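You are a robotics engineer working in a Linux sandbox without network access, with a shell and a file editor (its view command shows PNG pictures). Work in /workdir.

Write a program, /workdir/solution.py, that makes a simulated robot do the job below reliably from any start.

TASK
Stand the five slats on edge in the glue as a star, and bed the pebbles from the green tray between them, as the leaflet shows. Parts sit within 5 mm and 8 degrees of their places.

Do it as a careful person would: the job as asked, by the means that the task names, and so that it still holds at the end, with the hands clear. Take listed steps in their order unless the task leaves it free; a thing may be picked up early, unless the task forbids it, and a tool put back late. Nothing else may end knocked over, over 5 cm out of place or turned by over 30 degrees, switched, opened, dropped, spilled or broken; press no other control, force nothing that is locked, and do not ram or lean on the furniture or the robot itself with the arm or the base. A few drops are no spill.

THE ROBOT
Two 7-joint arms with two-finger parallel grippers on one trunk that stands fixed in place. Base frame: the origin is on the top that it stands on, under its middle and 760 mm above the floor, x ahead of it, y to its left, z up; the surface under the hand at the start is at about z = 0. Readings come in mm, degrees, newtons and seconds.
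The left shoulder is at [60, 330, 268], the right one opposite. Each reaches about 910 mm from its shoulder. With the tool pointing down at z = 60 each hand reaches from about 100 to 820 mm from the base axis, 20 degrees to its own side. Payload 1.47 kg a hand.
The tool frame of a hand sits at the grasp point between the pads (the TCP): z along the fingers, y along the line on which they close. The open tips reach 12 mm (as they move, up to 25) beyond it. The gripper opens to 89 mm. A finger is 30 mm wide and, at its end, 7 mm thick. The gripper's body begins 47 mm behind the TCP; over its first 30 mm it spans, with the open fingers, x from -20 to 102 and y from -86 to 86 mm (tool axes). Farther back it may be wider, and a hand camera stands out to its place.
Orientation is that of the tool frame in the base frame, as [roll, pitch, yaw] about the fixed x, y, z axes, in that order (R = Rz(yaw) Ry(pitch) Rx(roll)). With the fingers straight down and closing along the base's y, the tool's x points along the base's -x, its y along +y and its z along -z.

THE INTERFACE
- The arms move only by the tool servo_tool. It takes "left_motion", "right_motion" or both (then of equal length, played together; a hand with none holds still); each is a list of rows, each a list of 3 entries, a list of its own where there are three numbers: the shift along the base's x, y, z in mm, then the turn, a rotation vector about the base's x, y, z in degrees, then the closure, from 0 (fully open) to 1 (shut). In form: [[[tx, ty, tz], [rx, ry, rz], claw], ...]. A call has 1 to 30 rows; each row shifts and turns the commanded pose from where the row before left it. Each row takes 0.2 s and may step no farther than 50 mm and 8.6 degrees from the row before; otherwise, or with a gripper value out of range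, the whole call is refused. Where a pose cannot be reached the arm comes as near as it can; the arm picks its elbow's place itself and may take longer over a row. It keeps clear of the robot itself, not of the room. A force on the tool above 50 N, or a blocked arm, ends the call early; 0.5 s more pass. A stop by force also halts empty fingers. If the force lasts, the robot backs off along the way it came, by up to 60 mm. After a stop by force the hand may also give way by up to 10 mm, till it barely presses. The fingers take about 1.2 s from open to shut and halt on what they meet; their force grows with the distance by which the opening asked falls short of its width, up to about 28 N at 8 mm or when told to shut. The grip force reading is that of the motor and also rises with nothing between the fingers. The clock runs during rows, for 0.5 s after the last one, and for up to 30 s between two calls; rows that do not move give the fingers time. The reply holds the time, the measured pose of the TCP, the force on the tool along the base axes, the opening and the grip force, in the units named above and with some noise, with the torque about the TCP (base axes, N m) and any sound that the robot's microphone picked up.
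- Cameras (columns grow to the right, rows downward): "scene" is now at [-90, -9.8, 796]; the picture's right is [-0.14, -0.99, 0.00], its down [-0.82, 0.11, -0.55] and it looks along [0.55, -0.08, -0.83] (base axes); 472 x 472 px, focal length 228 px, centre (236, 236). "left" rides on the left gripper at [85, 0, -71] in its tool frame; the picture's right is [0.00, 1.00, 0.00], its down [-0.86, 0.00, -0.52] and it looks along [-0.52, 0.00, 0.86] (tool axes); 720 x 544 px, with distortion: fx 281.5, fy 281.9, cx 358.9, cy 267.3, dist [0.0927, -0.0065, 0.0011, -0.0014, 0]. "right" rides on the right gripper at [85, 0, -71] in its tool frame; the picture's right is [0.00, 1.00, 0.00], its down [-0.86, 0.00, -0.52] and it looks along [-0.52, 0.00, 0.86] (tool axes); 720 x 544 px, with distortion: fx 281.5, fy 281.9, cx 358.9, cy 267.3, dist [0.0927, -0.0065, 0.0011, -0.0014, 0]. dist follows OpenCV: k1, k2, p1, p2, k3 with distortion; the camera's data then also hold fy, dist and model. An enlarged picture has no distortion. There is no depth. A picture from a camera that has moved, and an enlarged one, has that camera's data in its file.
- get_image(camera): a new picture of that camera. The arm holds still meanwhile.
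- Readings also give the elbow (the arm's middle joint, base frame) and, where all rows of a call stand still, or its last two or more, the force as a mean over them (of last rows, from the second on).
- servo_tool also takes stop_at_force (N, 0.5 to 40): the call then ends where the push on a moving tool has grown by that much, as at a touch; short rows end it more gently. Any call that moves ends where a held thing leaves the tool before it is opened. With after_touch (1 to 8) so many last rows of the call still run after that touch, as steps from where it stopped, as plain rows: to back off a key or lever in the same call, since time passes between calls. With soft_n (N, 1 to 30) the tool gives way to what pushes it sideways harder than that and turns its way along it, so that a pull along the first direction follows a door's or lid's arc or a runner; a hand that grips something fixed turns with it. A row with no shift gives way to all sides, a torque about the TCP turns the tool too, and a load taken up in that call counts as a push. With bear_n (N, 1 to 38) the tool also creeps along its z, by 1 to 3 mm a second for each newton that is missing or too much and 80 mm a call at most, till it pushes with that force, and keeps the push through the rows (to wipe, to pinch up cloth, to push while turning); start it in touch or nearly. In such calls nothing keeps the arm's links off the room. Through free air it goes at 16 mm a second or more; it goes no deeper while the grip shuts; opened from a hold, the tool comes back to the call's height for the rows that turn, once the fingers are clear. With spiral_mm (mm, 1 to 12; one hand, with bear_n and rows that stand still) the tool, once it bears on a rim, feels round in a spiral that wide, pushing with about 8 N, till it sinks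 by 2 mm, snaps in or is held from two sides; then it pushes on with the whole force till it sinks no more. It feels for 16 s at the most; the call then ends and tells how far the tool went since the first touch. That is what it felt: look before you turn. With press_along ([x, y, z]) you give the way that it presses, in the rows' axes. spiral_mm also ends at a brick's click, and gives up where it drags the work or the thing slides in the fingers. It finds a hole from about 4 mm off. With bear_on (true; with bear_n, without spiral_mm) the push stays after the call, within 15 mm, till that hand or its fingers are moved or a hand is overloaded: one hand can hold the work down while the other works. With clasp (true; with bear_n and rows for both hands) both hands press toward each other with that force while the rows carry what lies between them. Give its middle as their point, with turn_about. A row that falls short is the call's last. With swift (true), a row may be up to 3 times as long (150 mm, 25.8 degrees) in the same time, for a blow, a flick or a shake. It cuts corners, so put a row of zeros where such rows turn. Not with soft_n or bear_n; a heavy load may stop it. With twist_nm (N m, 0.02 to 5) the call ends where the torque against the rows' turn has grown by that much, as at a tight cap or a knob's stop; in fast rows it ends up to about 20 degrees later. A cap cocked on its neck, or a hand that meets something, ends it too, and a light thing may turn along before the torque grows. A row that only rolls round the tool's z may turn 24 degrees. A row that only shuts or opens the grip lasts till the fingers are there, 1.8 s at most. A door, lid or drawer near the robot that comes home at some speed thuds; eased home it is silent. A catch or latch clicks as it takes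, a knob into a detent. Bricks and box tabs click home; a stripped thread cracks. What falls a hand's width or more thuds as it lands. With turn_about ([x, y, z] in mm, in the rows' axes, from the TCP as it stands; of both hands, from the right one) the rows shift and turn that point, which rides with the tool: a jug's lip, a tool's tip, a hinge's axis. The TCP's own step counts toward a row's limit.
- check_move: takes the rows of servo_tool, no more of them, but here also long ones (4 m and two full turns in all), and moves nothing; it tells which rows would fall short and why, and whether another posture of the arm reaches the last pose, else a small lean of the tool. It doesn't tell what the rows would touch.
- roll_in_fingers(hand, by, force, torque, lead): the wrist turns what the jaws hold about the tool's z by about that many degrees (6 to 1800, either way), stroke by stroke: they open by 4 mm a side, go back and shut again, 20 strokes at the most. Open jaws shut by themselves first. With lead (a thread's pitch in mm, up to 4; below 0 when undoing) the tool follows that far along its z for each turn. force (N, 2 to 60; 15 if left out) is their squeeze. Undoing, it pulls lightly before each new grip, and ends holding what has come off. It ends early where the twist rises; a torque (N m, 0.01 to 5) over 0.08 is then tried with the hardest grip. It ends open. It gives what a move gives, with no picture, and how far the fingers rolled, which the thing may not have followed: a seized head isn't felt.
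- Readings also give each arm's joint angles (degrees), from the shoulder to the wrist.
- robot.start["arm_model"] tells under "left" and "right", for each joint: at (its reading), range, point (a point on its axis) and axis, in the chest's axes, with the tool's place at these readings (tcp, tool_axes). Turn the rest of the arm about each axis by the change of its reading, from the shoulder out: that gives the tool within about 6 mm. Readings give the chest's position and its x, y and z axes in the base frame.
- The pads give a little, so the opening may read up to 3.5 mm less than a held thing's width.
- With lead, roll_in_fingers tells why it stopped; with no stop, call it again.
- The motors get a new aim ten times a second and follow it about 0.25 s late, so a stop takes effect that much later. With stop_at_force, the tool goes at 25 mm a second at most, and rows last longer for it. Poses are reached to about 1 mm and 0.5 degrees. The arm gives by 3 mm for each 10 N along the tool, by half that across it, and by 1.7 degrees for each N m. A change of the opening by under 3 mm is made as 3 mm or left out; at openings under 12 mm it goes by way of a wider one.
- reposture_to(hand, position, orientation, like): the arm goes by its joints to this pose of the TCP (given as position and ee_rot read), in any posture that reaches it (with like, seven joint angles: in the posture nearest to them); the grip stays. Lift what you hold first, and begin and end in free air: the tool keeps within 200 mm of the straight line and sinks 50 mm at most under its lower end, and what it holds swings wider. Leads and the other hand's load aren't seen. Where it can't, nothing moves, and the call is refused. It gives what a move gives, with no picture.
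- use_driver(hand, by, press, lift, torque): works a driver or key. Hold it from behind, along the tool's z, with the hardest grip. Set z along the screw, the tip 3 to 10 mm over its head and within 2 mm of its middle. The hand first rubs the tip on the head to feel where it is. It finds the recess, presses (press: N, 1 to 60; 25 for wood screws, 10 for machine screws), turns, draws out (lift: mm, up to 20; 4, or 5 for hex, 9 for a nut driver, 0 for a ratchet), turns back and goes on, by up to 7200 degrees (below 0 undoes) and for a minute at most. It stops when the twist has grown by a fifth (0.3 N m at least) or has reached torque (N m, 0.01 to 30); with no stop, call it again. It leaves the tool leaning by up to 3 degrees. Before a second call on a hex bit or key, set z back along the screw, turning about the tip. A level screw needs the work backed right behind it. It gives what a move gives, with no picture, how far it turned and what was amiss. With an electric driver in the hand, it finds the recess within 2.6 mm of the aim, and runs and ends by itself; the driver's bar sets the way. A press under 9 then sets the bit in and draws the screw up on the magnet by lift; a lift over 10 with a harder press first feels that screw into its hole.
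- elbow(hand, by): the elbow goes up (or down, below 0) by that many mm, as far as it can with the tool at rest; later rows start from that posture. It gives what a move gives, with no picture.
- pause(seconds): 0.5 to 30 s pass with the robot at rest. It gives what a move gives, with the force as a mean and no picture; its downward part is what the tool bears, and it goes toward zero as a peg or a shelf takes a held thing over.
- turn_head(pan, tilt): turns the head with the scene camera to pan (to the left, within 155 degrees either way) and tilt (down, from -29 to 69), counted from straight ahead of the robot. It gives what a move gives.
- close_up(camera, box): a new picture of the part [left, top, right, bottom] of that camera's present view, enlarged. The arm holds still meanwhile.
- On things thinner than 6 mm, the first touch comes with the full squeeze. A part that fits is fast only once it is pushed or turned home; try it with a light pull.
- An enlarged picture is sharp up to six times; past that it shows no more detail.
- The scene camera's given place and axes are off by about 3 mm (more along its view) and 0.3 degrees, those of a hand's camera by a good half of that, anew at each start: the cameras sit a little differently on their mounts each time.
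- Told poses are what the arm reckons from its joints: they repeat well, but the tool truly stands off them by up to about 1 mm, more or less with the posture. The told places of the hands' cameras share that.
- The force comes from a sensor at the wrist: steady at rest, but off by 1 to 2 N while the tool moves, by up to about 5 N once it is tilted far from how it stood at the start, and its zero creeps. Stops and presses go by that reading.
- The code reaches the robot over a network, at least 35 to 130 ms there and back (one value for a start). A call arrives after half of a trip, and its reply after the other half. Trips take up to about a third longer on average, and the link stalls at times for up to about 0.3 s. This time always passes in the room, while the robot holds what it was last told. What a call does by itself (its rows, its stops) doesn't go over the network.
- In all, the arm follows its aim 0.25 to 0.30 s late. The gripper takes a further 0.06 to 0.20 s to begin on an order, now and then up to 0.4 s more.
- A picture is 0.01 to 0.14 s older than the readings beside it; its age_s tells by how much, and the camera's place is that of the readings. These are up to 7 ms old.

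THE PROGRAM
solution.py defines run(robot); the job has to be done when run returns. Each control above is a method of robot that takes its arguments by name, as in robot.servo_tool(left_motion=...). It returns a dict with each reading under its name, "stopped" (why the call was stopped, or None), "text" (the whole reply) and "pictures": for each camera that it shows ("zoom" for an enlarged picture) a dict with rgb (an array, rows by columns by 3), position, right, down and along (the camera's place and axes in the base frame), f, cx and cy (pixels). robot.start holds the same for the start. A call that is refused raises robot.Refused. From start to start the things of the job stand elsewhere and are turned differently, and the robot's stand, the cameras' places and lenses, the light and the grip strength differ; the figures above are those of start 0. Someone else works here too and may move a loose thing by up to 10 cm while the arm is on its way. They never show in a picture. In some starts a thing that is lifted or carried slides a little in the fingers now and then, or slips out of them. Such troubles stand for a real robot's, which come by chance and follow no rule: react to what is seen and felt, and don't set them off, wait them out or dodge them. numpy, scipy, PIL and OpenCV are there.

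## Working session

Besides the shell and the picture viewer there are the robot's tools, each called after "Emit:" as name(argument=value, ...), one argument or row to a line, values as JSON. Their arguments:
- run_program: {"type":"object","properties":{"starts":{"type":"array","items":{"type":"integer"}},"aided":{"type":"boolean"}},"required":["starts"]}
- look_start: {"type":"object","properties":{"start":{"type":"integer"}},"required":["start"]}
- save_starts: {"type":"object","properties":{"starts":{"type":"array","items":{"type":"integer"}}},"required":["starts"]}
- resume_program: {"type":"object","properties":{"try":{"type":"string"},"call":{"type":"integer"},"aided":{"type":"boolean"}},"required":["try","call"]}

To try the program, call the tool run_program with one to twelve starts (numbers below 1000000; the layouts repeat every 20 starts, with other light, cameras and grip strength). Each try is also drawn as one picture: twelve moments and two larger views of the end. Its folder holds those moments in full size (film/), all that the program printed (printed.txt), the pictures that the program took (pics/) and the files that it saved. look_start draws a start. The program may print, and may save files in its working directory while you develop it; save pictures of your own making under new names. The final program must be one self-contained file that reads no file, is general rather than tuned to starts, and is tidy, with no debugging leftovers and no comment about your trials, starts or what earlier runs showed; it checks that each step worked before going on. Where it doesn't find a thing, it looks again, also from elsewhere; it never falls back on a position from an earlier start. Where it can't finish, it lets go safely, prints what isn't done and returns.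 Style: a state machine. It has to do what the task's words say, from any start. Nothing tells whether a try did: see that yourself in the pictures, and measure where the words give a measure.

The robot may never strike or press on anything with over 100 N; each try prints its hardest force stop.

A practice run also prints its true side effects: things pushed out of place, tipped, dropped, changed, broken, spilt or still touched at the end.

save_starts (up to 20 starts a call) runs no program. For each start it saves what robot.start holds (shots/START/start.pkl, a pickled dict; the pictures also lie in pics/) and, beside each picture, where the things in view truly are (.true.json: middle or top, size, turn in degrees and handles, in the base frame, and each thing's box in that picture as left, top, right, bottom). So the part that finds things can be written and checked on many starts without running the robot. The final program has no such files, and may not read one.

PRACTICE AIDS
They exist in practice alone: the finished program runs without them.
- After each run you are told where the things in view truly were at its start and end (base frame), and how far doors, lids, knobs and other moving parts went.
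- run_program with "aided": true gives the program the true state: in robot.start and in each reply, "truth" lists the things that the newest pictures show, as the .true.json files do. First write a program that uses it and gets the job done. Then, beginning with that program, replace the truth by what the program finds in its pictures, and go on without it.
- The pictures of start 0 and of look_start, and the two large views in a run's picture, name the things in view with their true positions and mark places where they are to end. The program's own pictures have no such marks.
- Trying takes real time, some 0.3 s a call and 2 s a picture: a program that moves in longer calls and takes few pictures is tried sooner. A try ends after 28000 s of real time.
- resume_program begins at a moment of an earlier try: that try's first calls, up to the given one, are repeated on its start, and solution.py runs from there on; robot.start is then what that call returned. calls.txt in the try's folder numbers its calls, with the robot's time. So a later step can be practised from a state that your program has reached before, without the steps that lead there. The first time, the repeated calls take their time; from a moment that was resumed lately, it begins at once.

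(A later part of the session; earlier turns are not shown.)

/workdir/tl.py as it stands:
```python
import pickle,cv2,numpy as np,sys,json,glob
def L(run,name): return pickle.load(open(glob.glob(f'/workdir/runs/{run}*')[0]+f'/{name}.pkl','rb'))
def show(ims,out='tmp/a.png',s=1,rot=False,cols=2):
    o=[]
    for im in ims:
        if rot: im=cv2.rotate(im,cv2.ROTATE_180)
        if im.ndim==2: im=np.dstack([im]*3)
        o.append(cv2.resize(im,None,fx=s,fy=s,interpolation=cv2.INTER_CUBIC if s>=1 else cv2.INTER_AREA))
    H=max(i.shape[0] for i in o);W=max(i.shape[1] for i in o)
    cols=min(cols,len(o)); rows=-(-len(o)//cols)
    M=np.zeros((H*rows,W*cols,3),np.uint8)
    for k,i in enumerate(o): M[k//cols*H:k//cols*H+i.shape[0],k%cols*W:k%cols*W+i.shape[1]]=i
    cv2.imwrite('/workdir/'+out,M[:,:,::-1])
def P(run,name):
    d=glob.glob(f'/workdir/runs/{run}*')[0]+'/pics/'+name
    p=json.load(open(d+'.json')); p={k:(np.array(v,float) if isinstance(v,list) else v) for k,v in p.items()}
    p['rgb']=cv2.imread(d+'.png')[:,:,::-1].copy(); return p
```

Emit:
run_program(
  starts=[0,1,6,8,11,13,19,25],
  aided=true,
)

```text
start 0: the program ran to its end; ended at 50 s after 55 calls; force stops 0; side effects: none; picture: runs/009_start0/film.png
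truly, at the start (base frame, mm): painted slat middle [364.0, 277.0, 19.0], turned -97.0 degrees; painted slat middle [360.0, 237.0, 19.0], turned -97.0 degrees; painted slat middle [355.0, 197.0, 19.0], turned -97.0 degrees; painted slat middle [339.0, 176.0, 19.0], turned 82.0 degrees; painted slat middle [346.0, 118.0, 19.0], turned -97.0 degrees; oval pebble middle [504.0, -254.0, 13.0], turned -5.0 degrees; oval pebble middle [450.0, -403.0, 13.0], turned 4.0 degrees; oval pebble middle [509.0, -402.0, 12.0], turned -11.0 degrees; oval pebble middle [395.0, -302.0, 12.0], turned -10.0 degrees; oval pebble middle [509.0, -349.0, 12.0], turned -10.0 degrees; oval pebble middle [396.0, -201.0, 12.0], turned 4.0 degrees; oval pebble middle [508.0, -202.0, 12.0], turned -23.0 degrees; oval pebble middle [393.0, -253.0, 12.0], turned -20.0 degrees; oval pebble middle [396.0, -403.0, 12.0], turned -15.0 degrees; oval pebble middle [449.0, -303.0, 12.0], turned 12.0 degrees; oval pebble middle [448.0, -253.0, 12.0], turned 16.0 degrees
truly, at the end (base frame, mm): painted slat middle [364.0, 277.0, 19.0], turned -97.0 degrees; painted slat middle [360.0, 237.0, 19.0], turned -97.0 degrees; painted slat middle [355.0, 197.0, 19.0], turned -97.0 degrees; painted slat middle [339.0, 176.0, 19.0], turned 82.0 degrees; painted slat middle [346.0, 118.0, 19.0], turned -97.0 degrees; oval pebble middle [504.0, -254.0, 13.0], turned -5.0 degrees; oval pebble middle [450.0, -403.0, 13.0], turned 4.0 degrees; oval pebble middle [509.0, -402.0, 12.0], turned -11.0 degrees; oval pebble middle [395.0, -302.0, 12.0], turned -10.0 degrees; oval pebble middle [509.0, -349.0, 12.0], turned -10.0 degrees; oval pebble middle [396.0, -201.0, 12.0], turned 4.0 degrees; oval pebble middle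 [508.0, -202.0, 12.0], turned -23.0 degrees; oval pebble middle [393.0, -253.0, 12.0], turned -20.0 degrees; oval pebble middle [396.0, -403.0, 12.0], turned -15.0 degrees; oval pebble middle [449.0, -303.0, 12.0], turned 12.0 degrees; oval pebble middle [448.0, -253.0, 12.0], turned 16.0 degrees
park r [ 400. -400.  280.] -> [ 399.5 -399.8  279.8] rot err [-0.1 -0.2 -0. ] F [-0.5, -0.2, 0.2] op 88.9 gf 0.0 j7 153.2 t 1.3  
survey l [420.  40. 280.] -> [420.   39.4 280.6] rot err [ 0. -0. -0.] F [0.2, -0.1, -0.5] op 88.9 gf 0.0 j7 -141.4 t 2.7  
[]
board l [397.2 -29.  202.3] -> [398.4 -28.2 202. ] rot err [ 0.   0.1 -0.1] F [-0.8, 0.2, -0.6] op 88.9 gf 0.1 j7 -139.8 t 8.8  
rack l [416.1 193.2 209.4] -> [417.2 193.8 209.5] rot err [-0.1  0.   0. ] F [-0.4, -0.1, -0.2] op 88.9 gf 0.1 j7 -169.6 t 12.8  
tray r [ 480. -279.  260.] -> [ 479.9 -278.8  259.6] rot err [-0.1  0.  -0. ] F [0.2, -0.2, 0.2] op 88.9 gf 0.1 j7 175.4 t 24.8  
board r [397.2 -29.  202.3] -> [397.6 -28.7 202.5] rot err [-0.3 -0.2  0.1] F [0.4, 0.1, 0.4] op 88.9 gf 0.0 j7 175.4 t 27.3  
11 []

start 1: the program ran to its end; ended at 55 s after 55 calls; force stops 0; side effects: none; picture: runs/009_start1/film.png
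truly, at the start (base frame, mm): painted slat middle [376.0, 253.0, 19.0], turned -90.0 degrees; painted slat middle [376.0, 213.0, 19.0], turned -90.0 degrees; painted slat middle [376.0, 173.0, 19.0], turned -90.0 degrees; painted slat middle [376.0, 133.0, 19.0], turned -90.0 degrees; painted slat middle [377.0, 93.0, 19.0], turned -90.0 degrees; oval pebble middle [504.0, -254.0, 13.0], turned -5.0 degrees; oval pebble middle [450.0, -403.0, 13.0], turned 4.0 degrees; oval pebble middle [509.0, -402.0, 12.0], turned -11.0 degrees; oval pebble middle [395.0, -302.0, 12.0], turned -10.0 degrees; oval pebble middle [509.0, -350.0, 12.0], turned -10.0 degrees; oval pebble middle [396.0, -201.0, 12.0], turned 4.0 degrees; oval pebble middle [507.0, -202.0, 12.0], turned -23.0 degrees; oval pebble middle [393.0, -253.0, 12.0], turned -20.0 degrees; oval pebble middle [396.0, -403.0, 12.0], turned -15.0 degrees; oval pebble middle [449.0, -303.0, 12.0], turned 12.0 degrees; oval pebble middle [448.0, -253.0, 12.0], turned 16.0 degrees
truly, at the end (base frame, mm): painted slat middle [376.0, 253.0, 19.0], turned -90.0 degrees; painted slat middle [376.0, 213.0, 19.0], turned -90.0 degrees; painted slat middle [376.0, 173.0, 19.0], turned -90.0 degrees; painted slat middle [376.0, 133.0, 19.0], turned -90.0 degrees; painted slat middle [377.0, 93.0, 19.0], turned -90.0 degrees; oval pebble middle [504.0, -254.0, 13.0], turned -5.0 degrees; oval pebble middle [450.0, -403.0, 13.0], turned 4.0 degrees; oval pebble middle [509.0, -402.0, 12.0], turned -11.0 degrees; oval pebble middle [395.0, -302.0, 12.0], turned -10.0 degrees; oval pebble middle [509.0, -350.0, 12.0], turned -10.0 degrees; oval pebble middle [396.0, -201.0, 12.0], turned 4.0 degrees; oval pebble middle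 [507.0, -202.0, 12.0], turned -23.0 degrees; oval pebble middle [393.0, -253.0, 12.0], turned -20.0 degrees; oval pebble middle [396.0, -403.0, 12.0], turned -15.0 degrees; oval pebble middle [449.0, -303.0, 12.0], turned 12.0 degrees; oval pebble middle [448.0, -253.0, 12.0], turned 16.0 degrees
park r [ 400. -400.  280.] -> [ 400.2 -400.3  279.9] rot err [ 0.1  0.1 -0. ] F [-0.1, 0.1, -0.2] op 88.8 gf 0.1 j7 -149.8 t 1.6  
survey l [420.  40. 280.] -> [419.4  39.9 280.3] rot err [ 0.1 -0.  -0. ] F [0.4, 0.0, -0.1] op 88.8 gf 0.0 j7 -141.4 t 2.9  
[]
board l [397.2 -57.  202.3] -> [398.  -56.3 201.9] rot err [-0.2 -0.2 -0.2] F [0.0, 0.1, -0.4] op 88.8 gf 0.1 j7 -136.2 t 9.5  
rack l [439.9 173.  209.4] -> [440.  173.4 209.3] rot err [-0.3 -0.1 -0.2] F [0.0, -0.1, 0.1] op 88.8 gf 0.0 j7 -162.5 t 13.8  
tray r [ 480. -307.  260.] -> [ 480.4 -307.5  260. ] rot err [-0.1  0.  -0.1] F [-0.2, -0.2, -0.2] op 88.8 gf 0.1 j7 -143.3 t 25.8  
board r [397.2 -57.  202.3] -> [397.5 -57.2 202.4] rot err [-0.1 -0.2  0.1] F [0.0, 0.0, 0.1] op 88.8 gf 0.1 j7 -124.3 t 28.5  
11 []

start 6: the program ran to its end; ended at 56 s after 55 calls; force stops 0; side effects: none; picture: runs/009_start6/film.png
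truly, at the start (base frame, mm): painted slat middle [319.0, 367.0, 19.0], turned -82.0 degrees; painted slat middle [325.0, 327.0, 19.0], turned -82.0 degrees; painted slat middle [331.0, 287.0, 19.0], turned -82.0 degrees; painted slat middle [337.0, 248.0, 19.0], turned -82.0 degrees; painted slat middle [342.0, 208.0, 19.0], turned -82.0 degrees; oval pebble middle [504.0, -154.0, 13.0], turned -5.0 degrees; oval pebble middle [450.0, -303.0, 13.0], turned 4.0 degrees; oval pebble middle [509.0, -302.0, 12.0], turned -11.0 degrees; oval pebble middle [395.0, -202.0, 12.0], turned -10.0 degrees; oval pebble middle [495.0, -253.0, 12.0], turned 163.0 degrees; oval pebble middle [396.0, -101.0, 12.0], turned 4.0 degrees; oval pebble middle [507.0, -102.0, 12.0], turned -23.0 degrees; oval pebble middle [393.0, -153.0, 12.0], turned -20.0 degrees; oval pebble middle [396.0, -303.0, 12.0], turned -15.0 degrees; oval pebble middle [449.0, -203.0, 12.0], turned 12.0 degrees; oval pebble middle [448.0, -153.0, 12.0], turned 16.0 degrees
truly, at the end (base frame, mm): painted slat middle [319.0, 367.0, 19.0], turned -82.0 degrees; painted slat middle [325.0, 327.0, 19.0], turned -82.0 degrees; painted slat middle [331.0, 287.0, 19.0], turned -82.0 degrees; painted slat middle [337.0, 248.0, 19.0], turned -82.0 degrees; painted slat middle [342.0, 208.0, 19.0], turned -82.0 degrees; oval pebble middle [504.0, -154.0, 13.0], turned -5.0 degrees; oval pebble middle [450.0, -303.0, 13.0], turned 4.0 degrees; oval pebble middle [509.0, -302.0, 12.0], turned -11.0 degrees; oval pebble middle [395.0, -202.0, 12.0], turned -10.0 degrees; oval pebble middle [495.0, -253.0, 12.0], turned 163.0 degrees; oval pebble middle [396.0, -101.0, 12.0], turned 4.0 degrees; oval pebble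 middle [507.0, -102.0, 12.0], turned -23.0 degrees; oval pebble middle [393.0, -153.0, 12.0], turned -20.0 degrees; oval pebble middle [396.0, -303.0, 12.0], turned -15.0 degrees; oval pebble middle [449.0, -203.0, 12.0], turned 12.0 degrees; oval pebble middle [448.0, -153.0, 12.0], turned 16.0 degrees
park r [ 400. -400.  280.] -> [ 400.7 -399.   280.1] rot err [ 0. -0. -0.] F [-0.1, -0.2, -0.6] op 88.7 gf 0.1 j7 -156.2 t 2.8  
survey l [420.  40. 280.] -> [419.9  39.9 279.8] rot err [ 0. -0. -0.] F [-0.3, 0.2, -0.3] op 88.7 gf 0.1 j7 -139.9 t 4.5  
[]
board l [397.2  57.4 202.3] -> [397.9  57.7 202.2] rot err [ 0.1  0.1 -0.1] F [0.6, -0.4, 0.0] op 88.7 gf 0.0 j7 -154.4 t 11.0  
rack l [393.9 296.3 209.4] -> [394.1 296.9 209.2] rot err [-0.1 -0.1 -0.1] F [0.4, 0.2, -0.5] op 88.7 gf 0.1 j7 -160.6 t 15.2  
tray r [ 480.  -192.6  260. ] -> [ 479.5 -193.2  260.5] rot err [ 0.  -0.1 -0. ] F [-0.3, 0.0, -0.4] op 88.7 gf 0.0 j7 -146.3 t 27.2  
board r [397.2  57.4 202.3] -> [397.3  57.  202.6] rot err [ 0.2  0.3 -0.1] F [0.2, -0.2, 0.1] op 88.7 gf 0.1 j7 -157.2 t 29.9  
11 []

start 8: the program ran to its end; ended at 54 s after 55 calls; force stops 0; side effects: none; picture: runs/009_start8/film.png
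truly, at the start (base frame, mm): painted slat middle [337.0, 202.0, 19.0], turned -108.0 degrees; painted slat middle [325.0, 164.0, 19.0], turned -108.0 degrees; painted slat middle [312.0, 126.0, 19.0], turned -108.0 degrees; painted slat middle [300.0, 88.0, 19.0], turned -108.0 degrees; painted slat middle [288.0, 50.0, 19.0], turned -108.0 degrees; oval pebble middle [504.0, -304.0, 13.0], turned -5.0 degrees; oval pebble middle [450.0, -453.0, 13.0], turned 4.0 degrees; oval pebble middle [509.0, -452.0, 12.0], turned -11.0 degrees; oval pebble middle [395.0, -352.0, 12.0], turned -10.0 degrees; oval pebble middle [509.0, -400.0, 12.0], turned -10.0 degrees; oval pebble middle [396.0, -251.0, 12.0], turned 4.0 degrees; oval pebble middle [507.0, -252.0, 12.0], turned -23.0 degrees; oval pebble middle [393.0, -303.0, 12.0], turned -20.0 degrees; oval pebble middle [396.0, -453.0, 12.0], turned -15.0 degrees; oval pebble middle [450.0, -367.0, 12.0], turned -160.0 degrees; oval pebble middle [448.0, -303.0, 12.0], turned 16.0 degrees
truly, at the end (base frame, mm): painted slat middle [337.0, 202.0, 19.0], turned -108.0 degrees; painted slat middle [325.0, 164.0, 19.0], turned -108.0 degrees; painted slat middle [312.0, 126.0, 19.0], turned -108.0 degrees; painted slat middle [300.0, 88.0, 19.0], turned -108.0 degrees; painted slat middle [288.0, 50.0, 19.0], turned -108.0 degrees; oval pebble middle [504.0, -304.0, 13.0], turned -5.0 degrees; oval pebble middle [450.0, -453.0, 13.0], turned 4.0 degrees; oval pebble middle [509.0, -452.0, 12.0], turned -11.0 degrees; oval pebble middle [395.0, -352.0, 12.0], turned -10.0 degrees; oval pebble middle [509.0, -400.0, 12.0], turned -10.0 degrees; oval pebble middle [396.0, -251.0, 12.0], turned 4.0 degrees; oval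 pebble middle [507.0, -252.0, 12.0], turned -23.0 degrees; oval pebble middle [393.0, -303.0, 12.0], turned -20.0 degrees; oval pebble middle [396.0, -453.0, 12.0], turned -15.0 degrees; oval pebble middle [450.0, -367.0, 12.0], turned -160.0 degrees; oval pebble middle [448.0, -303.0, 12.0], turned 16.0 degrees
park r [ 400. -400.  280.] -> [ 399.9 -399.9  279.9] rot err [-0.2 -0.1 -0. ] F [-0.1, 0.2, 0.1] op 88.8 gf 0.0 j7 144.3 t 1.2  
survey l [420.  40. 280.] -> [419.6  40.  279.9] rot err [-0.1 -0.2 -0.1] F [-0.2, 0.2, 0.1] op 88.8 gf 0.2 j7 -141.7 t 2.5  
[]
board l [ 397.2 -104.   202.3] -> [ 398.1 -104.1  202.4] rot err [-0.   0.2  0.1] F [0.0, 0.1, -0.1] op 88.8 gf 0.1 j7 -128.7 t 9.0  
rack l [373.  106.3 209.4] -> [373.1 106.4 209.7] rot err [0.1 0.1 0.2] F [-0.2, 0.2, -0.2] op 88.8 gf 0.0 j7 -167.2 t 13.5  
tray r [ 480. -354.  260.] -> [ 480.6 -353.9  260.3] rot err [-0.   0.1  0. ] F [0.0, 0.1, -0.1] op 88.8 gf 0.2 j7 157.1 t 24.5  
board r [ 397.2 -104.   202.3] -> [ 397.6 -104.2  202.2] rot err [-0.1  0.1 -0.1] F [0.2, 0.0, 0.6] op 88.8 gf 0.1 j7 170.8 t 27.1  
11 []

start 11: the program ran to its end; ended at 51 s after 55 calls; force stops 0; side effects: none; picture: runs/009_start11/film.png
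truly, at the start (base frame, mm): painted slat middle [399.0, 299.0, 19.0], turned -95.0 degrees; painted slat middle [396.0, 259.0, 19.0], turned -95.0 degrees; painted slat middle [392.0, 219.0, 19.0], turned -95.0 degrees; painted slat middle [388.0, 179.0, 19.0], turned -95.0 degrees; painted slat middle [385.0, 139.0, 19.0], turned -95.0 degrees; oval pebble middle [504.0, -204.0, 13.0], turned -5.0 degrees; oval pebble middle [450.0, -353.0, 13.0], turned 4.0 degrees; oval pebble middle [509.0, -352.0, 12.0], turned -11.0 degrees; oval pebble middle [395.0, -252.0, 12.0], turned -10.0 degrees; oval pebble middle [509.0, -300.0, 12.0], turned -10.0 degrees; oval pebble middle [396.0, -151.0, 12.0], turned 4.0 degrees; oval pebble middle [507.0, -152.0, 12.0], turned -23.0 degrees; oval pebble middle [393.0, -203.0, 12.0], turned -20.0 degrees; oval pebble middle [396.0, -353.0, 12.0], turned -15.0 degrees; oval pebble middle [449.0, -253.0, 12.0], turned 12.0 degrees; oval pebble middle [448.0, -203.0, 12.0], turned 16.0 degrees
truly, at the end (base frame, mm): painted slat middle [399.0, 299.0, 19.0], turned -95.0 degrees; painted slat middle [396.0, 259.0, 19.0], turned -95.0 degrees; painted slat middle [392.0, 219.0, 19.0], turned -95.0 degrees; painted slat middle [388.0, 179.0, 19.0], turned -95.0 degrees; painted slat middle [385.0, 139.0, 19.0], turned -95.0 degrees; oval pebble middle [504.0, -204.0, 13.0], turned -5.0 degrees; oval pebble middle [450.0, -353.0, 13.0], turned 4.0 degrees; oval pebble middle [509.0, -352.0, 12.0], turned -11.0 degrees; oval pebble middle [395.0, -252.0, 12.0], turned -10.0 degrees; oval pebble middle [509.0, -300.0, 12.0], turned -10.0 degrees; oval pebble middle [396.0, -151.0, 12.0], turned 4.0 degrees; oval pebble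 middle [507.0, -152.0, 12.0], turned -23.0 degrees; oval pebble middle [393.0, -203.0, 12.0], turned -20.0 degrees; oval pebble middle [396.0, -353.0, 12.0], turned -15.0 degrees; oval pebble middle [449.0, -253.0, 12.0], turned 12.0 degrees; oval pebble middle [448.0, -203.0, 12.0], turned 16.0 degrees
park r [ 400. -400.  280.] -> [ 399.9 -400.2  279.8] rot err [ 0.1 -0.  -0.1] F [-0.3, 0.6, 0.3] op 88.8 gf 0.1 j7 -161.2 t 1.7  
survey l [420.  40. 280.] -> [419.9  40.2 280.3] rot err [ 0.1 -0.1 -0.2] F [0.3, 0.4, -0.2] op 88.8 gf 0.1 j7 -141.5 t 3.0  
[]
board l [397.2 -11.  202.3] -> [398.4 -10.2 202. ] rot err [ 0.  -0.3  0. ] F [0.1, 0.5, -0.1] op 88.8 gf 0.0 j7 -142.5 t 9.2  
rack l [455.5 213.4 209.4] -> [456.6 214.6 209.1] rot err [-0.  -0.2 -0.1] F [0.1, 0.4, 0.0] op 88.8 gf 0.0 j7 -171.1 t 13.5  
tray r [ 480. -261.  260.] -> [ 479.9 -260.8  260.2] rot err [-0.1  0.  -0.2] F [-0.6, -0.3, -0.2] op 88.8 gf 0.0 j7 -156.5 t 24.5  
board r [397.2 -11.  202.3] -> [397.1 -11.2 202. ] rot err [-0.1 -0.2  0.1] F [-0.7, 0.3, 0.1] op 88.8 gf 0.0 j7 -158.0 t 27.0  
11 []

start 13: the program ran to its end; ended at 51 s after 55 calls; force stops 0; side effects: none; picture: runs/009_start13/film.png
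truly, at the start (base frame, mm): painted slat middle [422.0, 259.0, 19.0], turned -115.0 degrees; painted slat middle [405.0, 223.0, 19.0], turned -115.0 degrees; painted slat middle [388.0, 187.0, 19.0], turned -115.0 degrees; painted slat middle [371.0, 151.0, 19.0], turned -115.0 degrees; painted slat middle [354.0, 115.0, 19.0], turned -115.0 degrees; oval pebble middle [504.0, -254.0, 13.0], turned -5.0 degrees; oval pebble middle [450.0, -403.0, 13.0], turned 4.0 degrees; oval pebble middle [509.0, -402.0, 12.0], turned -11.0 degrees; oval pebble middle [395.0, -302.0, 12.0], turned -10.0 degrees; oval pebble middle [509.0, -349.0, 12.0], turned -10.0 degrees; oval pebble middle [396.0, -201.0, 12.0], turned 4.0 degrees; oval pebble middle [508.0, -202.0, 12.0], turned -23.0 degrees; oval pebble middle [393.0, -253.0, 12.0], turned -20.0 degrees; oval pebble middle [396.0, -403.0, 12.0], turned -15.0 degrees; oval pebble middle [442.0, -292.0, 12.0], turned -1.0 degrees; oval pebble middle [448.0, -253.0, 12.0], turned 16.0 degrees
truly, at the end (base frame, mm): painted slat middle [422.0, 259.0, 19.0], turned -115.0 degrees; painted slat middle [405.0, 223.0, 19.0], turned -115.0 degrees; painted slat middle [388.0, 187.0, 19.0], turned -115.0 degrees; painted slat middle [371.0, 151.0, 19.0], turned -115.0 degrees; painted slat middle [354.0, 115.0, 19.0], turned -115.0 degrees; oval pebble middle [504.0, -254.0, 13.0], turned -5.0 degrees; oval pebble middle [450.0, -403.0, 13.0], turned 4.0 degrees; oval pebble middle [509.0, -402.0, 12.0], turned -11.0 degrees; oval pebble middle [395.0, -302.0, 12.0], turned -10.0 degrees; oval pebble middle [509.0, -349.0, 12.0], turned -10.0 degrees; oval pebble middle [396.0, -201.0, 12.0], turned 4.0 degrees; oval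 pebble middle [508.0, -202.0, 12.0], turned -23.0 degrees; oval pebble middle [393.0, -253.0, 12.0], turned -20.0 degrees; oval pebble middle [396.0, -403.0, 12.0], turned -15.0 degrees; oval pebble middle [442.0, -292.0, 12.0], turned -1.0 degrees; oval pebble middle [448.0, -253.0, 12.0], turned 16.0 degrees
park r [ 400. -400.  280.] -> [ 400.2 -400.3  280.1] rot err [0.1 0.  0.1] F [0.4, -0.4, 0.0] op 88.7 gf 0.0 j7 147.6 t 1.2  
survey l [420.  40. 280.] -> [419.8  39.7 279.3] rot err [-0.  0. -0.] F [0.2, 0.1, 0.1] op 88.7 gf 0.0 j7 -141.1 t 2.4  
[]
board l [397.2 -43.  202.3] -> [397.7 -42.2 201.9] rot err [-0.2 -0.1  0.1] F [-0.1, 0.2, -0.1] op 88.7 gf 0.1 j7 -140.6 t 8.8  
rack l [445.8 160.1 209.4] -> [446.6 160.6 209.3] rot err [-0.  -0.  -0.3] F [-0.1, 0.1, 0.1] op 88.7 gf 0.1 j7 -175.3 t 13.3  
tray r [ 480. -293.  260.] -> [ 480.5 -291.9  260.1] rot err [-0.   0.2  0.1] F [0.0, -0.1, -0.3] op 88.7 gf 0.1 j7 166.8 t 23.8  
board r [397.2 -43.  202.3] -> [397.  -42.9 201.5] rot err [-0.   0.1  0.2] F [-0.4, 0.5, -0.6] op 88.7 gf 0.1 j7 175.2 t 26.4  
11 []

start 19: the program ran to its end; ended at 55 s after 55 calls; force stops 0; side effects: none; picture: runs/009_start19/film.png
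truly, at the start (base frame, mm): painted slat middle [341.0, 268.0, 19.0], turned -72.0 degrees; painted slat middle [354.0, 230.0, 19.0], turned -72.0 degrees; painted slat middle [366.0, 192.0, 19.0], turned -72.0 degrees; painted slat middle [379.0, 154.0, 19.0], turned -72.0 degrees; painted slat middle [391.0, 116.0, 19.0], turned -72.0 degrees; oval pebble middle [504.0, -254.0, 13.0], turned -5.0 degrees; oval pebble middle [450.0, -403.0, 13.0], turned 4.0 degrees; oval pebble middle [509.0, -402.0, 12.0], turned -11.0 degrees; oval pebble middle [395.0, -302.0, 12.0], turned -10.0 degrees; oval pebble middle [509.0, -349.0, 12.0], turned -10.0 degrees; oval pebble middle [396.0, -201.0, 12.0], turned 4.0 degrees; oval pebble middle [508.0, -202.0, 12.0], turned -23.0 degrees; oval pebble middle [393.0, -253.0, 12.0], turned -20.0 degrees; oval pebble middle [396.0, -403.0, 12.0], turned -15.0 degrees; oval pebble middle [449.0, -303.0, 12.0], turned 12.0 degrees; oval pebble middle [448.0, -253.0, 12.0], turned 16.0 degrees
truly, at the end (base frame, mm): painted slat middle [341.0, 268.0, 19.0], turned -72.0 degrees; painted slat middle [354.0, 230.0, 19.0], turned -72.0 degrees; painted slat middle [366.0, 192.0, 19.0], turned -72.0 degrees; painted slat middle [379.0, 154.0, 19.0], turned -72.0 degrees; painted slat middle [391.0, 116.0, 19.0], turned -72.0 degrees; oval pebble middle [504.0, -254.0, 13.0], turned -5.0 degrees; oval pebble middle [450.0, -403.0, 13.0], turned 4.0 degrees; oval pebble middle [509.0, -402.0, 12.0], turned -11.0 degrees; oval pebble middle [395.0, -302.0, 12.0], turned -10.0 degrees; oval pebble middle [509.0, -349.0, 12.0], turned -10.0 degrees; oval pebble middle [396.0, -201.0, 12.0], turned 4.0 degrees; oval pebble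 middle [508.0, -202.0, 12.0], turned -23.0 degrees; oval pebble middle [393.0, -253.0, 12.0], turned -20.0 degrees; oval pebble middle [396.0, -403.0, 12.0], turned -15.0 degrees; oval pebble middle [449.0, -303.0, 12.0], turned 12.0 degrees; oval pebble middle [448.0, -253.0, 12.0], turned 16.0 degrees
park r [ 400. -400.  280.] -> [ 399.5 -399.3  279.6] rot err [ 0.  -0.2  0.1] F [-0.3, -0.1, 0.0] op 88.9 gf 0.0 j7 150.1 t 1.3  
survey l [420.  40. 280.] -> [419.9  39.5 279.4] rot err [-0.1 -0.   0. ] F [-0.1, 0.0, -0.3] op 88.9 gf 0.1 j7 -141.4 t 2.6  
[]
board l [397.2 -38.  202.3] -> [398.  -37.7 202. ] rot err [-0.1  0.1  0. ] F [0.2, 0.1, -0.5] op 88.9 gf 0.1 j7 -139.4 t 9.2  
rack l [426.8 211.7 209.4] -> [427.4 211.7 208.8] rot err [ 0.1  0.  -0. ] F [-0.1, 0.0, -0.3] op 88.9 gf 0.0 j7 -151.8 t 13.8  
tray r [ 480. -288.  260.] -> [ 480.3 -287.5  260.1] rot err [ 0.  -0.1  0.1] F [-0.2, -0.1, 0.1] op 88.9 gf 0.0 j7 170.3 t 25.1  
board r [397.2 -38.  202.3] -> [397.  -37.6 203.2] rot err [0.1 0.1 0.1] F [-0.1, 0.0, 0.0] op 88.9 gf 0.1 j7 175.4 t 28.6  
11 []

start 25: the program ran to its end; ended at 53 s after 55 calls; force stops 0; side effects: none; picture: runs/009_start25/film.png
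truly, at the start (base frame, mm): painted slat middle [389.0, 255.0, 19.0], turned -92.0 degrees; painted slat middle [388.0, 215.0, 19.0], turned -92.0 degrees; painted slat middle [387.0, 175.0, 19.0], turned -92.0 degrees; painted slat middle [385.0, 135.0, 19.0], turned -92.0 degrees; painted slat middle [384.0, 95.0, 19.0], turned -92.0 degrees; oval pebble middle [504.0, -254.0, 13.0], turned -5.0 degrees; oval pebble middle [450.0, -403.0, 13.0], turned 4.0 degrees; oval pebble middle [509.0, -402.0, 12.0], turned -11.0 degrees; oval pebble middle [395.0, -302.0, 12.0], turned -10.0 degrees; oval pebble middle [509.0, -350.0, 12.0], turned -10.0 degrees; oval pebble middle [396.0, -201.0, 12.0], turned 4.0 degrees; oval pebble middle [507.0, -202.0, 12.0], turned -23.0 degrees; oval pebble middle [393.0, -253.0, 12.0], turned -20.0 degrees; oval pebble middle [396.0, -403.0, 12.0], turned -15.0 degrees; oval pebble middle [464.0, -316.0, 12.0], turned -119.0 degrees; oval pebble middle [448.0, -253.0, 12.0], turned 16.0 degrees
truly, at the end (base frame, mm): painted slat middle [389.0, 255.0, 19.0], turned -92.0 degrees; painted slat middle [388.0, 215.0, 19.0], turned -92.0 degrees; painted slat middle [387.0, 175.0, 19.0], turned -92.0 degrees; painted slat middle [385.0, 135.0, 19.0], turned -92.0 degrees; painted slat middle [384.0, 95.0, 19.0], turned -92.0 degrees; oval pebble middle [504.0, -254.0, 13.0], turned -5.0 degrees; oval pebble middle [450.0, -403.0, 13.0], turned 4.0 degrees; oval pebble middle [509.0, -402.0, 12.0], turned -11.0 degrees; oval pebble middle [395.0, -302.0, 12.0], turned -10.0 degrees; oval pebble middle [509.0, -350.0, 12.0], turned -10.0 degrees; oval pebble middle [396.0, -201.0, 12.0], turned 4.0 degrees; oval pebble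 middle [507.0, -202.0, 12.0], turned -23.0 degrees; oval pebble middle [393.0, -253.0, 12.0], turned -20.0 degrees; oval pebble middle [396.0, -403.0, 12.0], turned -15.0 degrees; oval pebble middle [464.0, -316.0, 12.0], turned -119.0 degrees; oval pebble middle [448.0, -253.0, 12.0], turned 16.0 degrees
park r [ 400. -400.  280.] -> [ 400.3 -400.4  279.3] rot err [-0.   0.1  0.1] F [-0.2, 0.5, 0.0] op 88.9 gf 0.0 j7 -153.6 t 1.7  
survey l [420.  40. 280.] -> [420.2  40.2 280.1] rot err [0. 0. 0.] F [-0.3, -0.1, -0.3] op 88.9 gf 0.0 j7 -141.5 t 2.9  
[]
board l [397.2 -55.  202.3] -> [397.9 -54.6 201.9] rot err [-0.1  0.2 -0.1] F [-0.2, 0.3, -0.2] op 88.9 gf 0.0 j7 -136.7 t 9.3  
rack l [450.3 172.8 209.4] -> [451.1 174.1 208.5] rot err [-0.2  0.1 -0. ] F [-0.4, 0.2, -0.7] op 88.9 gf 0.1 j7 -164.1 t 13.7  
tray r [ 480. -305.  260.] -> [ 479.5 -304.8  260.1] rot err [-0.1  0.2  0.1] F [-0.2, 0.3, 0.3] op 88.9 gf 0.1 j7 -148.1 t 25.0  
board r [397.2 -55.  202.3] -> [397.3 -55.1 202.5] rot err [-0.1 -0.2 -0.1] F [-0.6, 0.2, 0.4] op 88.9 gf 0.0 j7 -129.2 t 27.5  
11 []
```

```bash
cd /workdir; cat >> tl.py <<'EOF'
ST=[0,1,6,8,11,13,19,25]
def D(s,name,run='009'): return pickle.load(open(f'/workdir/runs/{run}_start{s}/{name}.pkl','rb'))
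EOF
python3 -c "
from tl import *
show([D(s,n)['rgb'] for n in ['l_board','r_board','l_rack'] for s in ST],'tmp/a.png',s=.42,cols=4)
show([D(s,n)['rgb'] for n in ['l_slat3','r_peb1','r_peb7','r_peb10'] for s in ST],'tmp/b.png',s=.3,cols=8)
"
```

```text
(no output)
```

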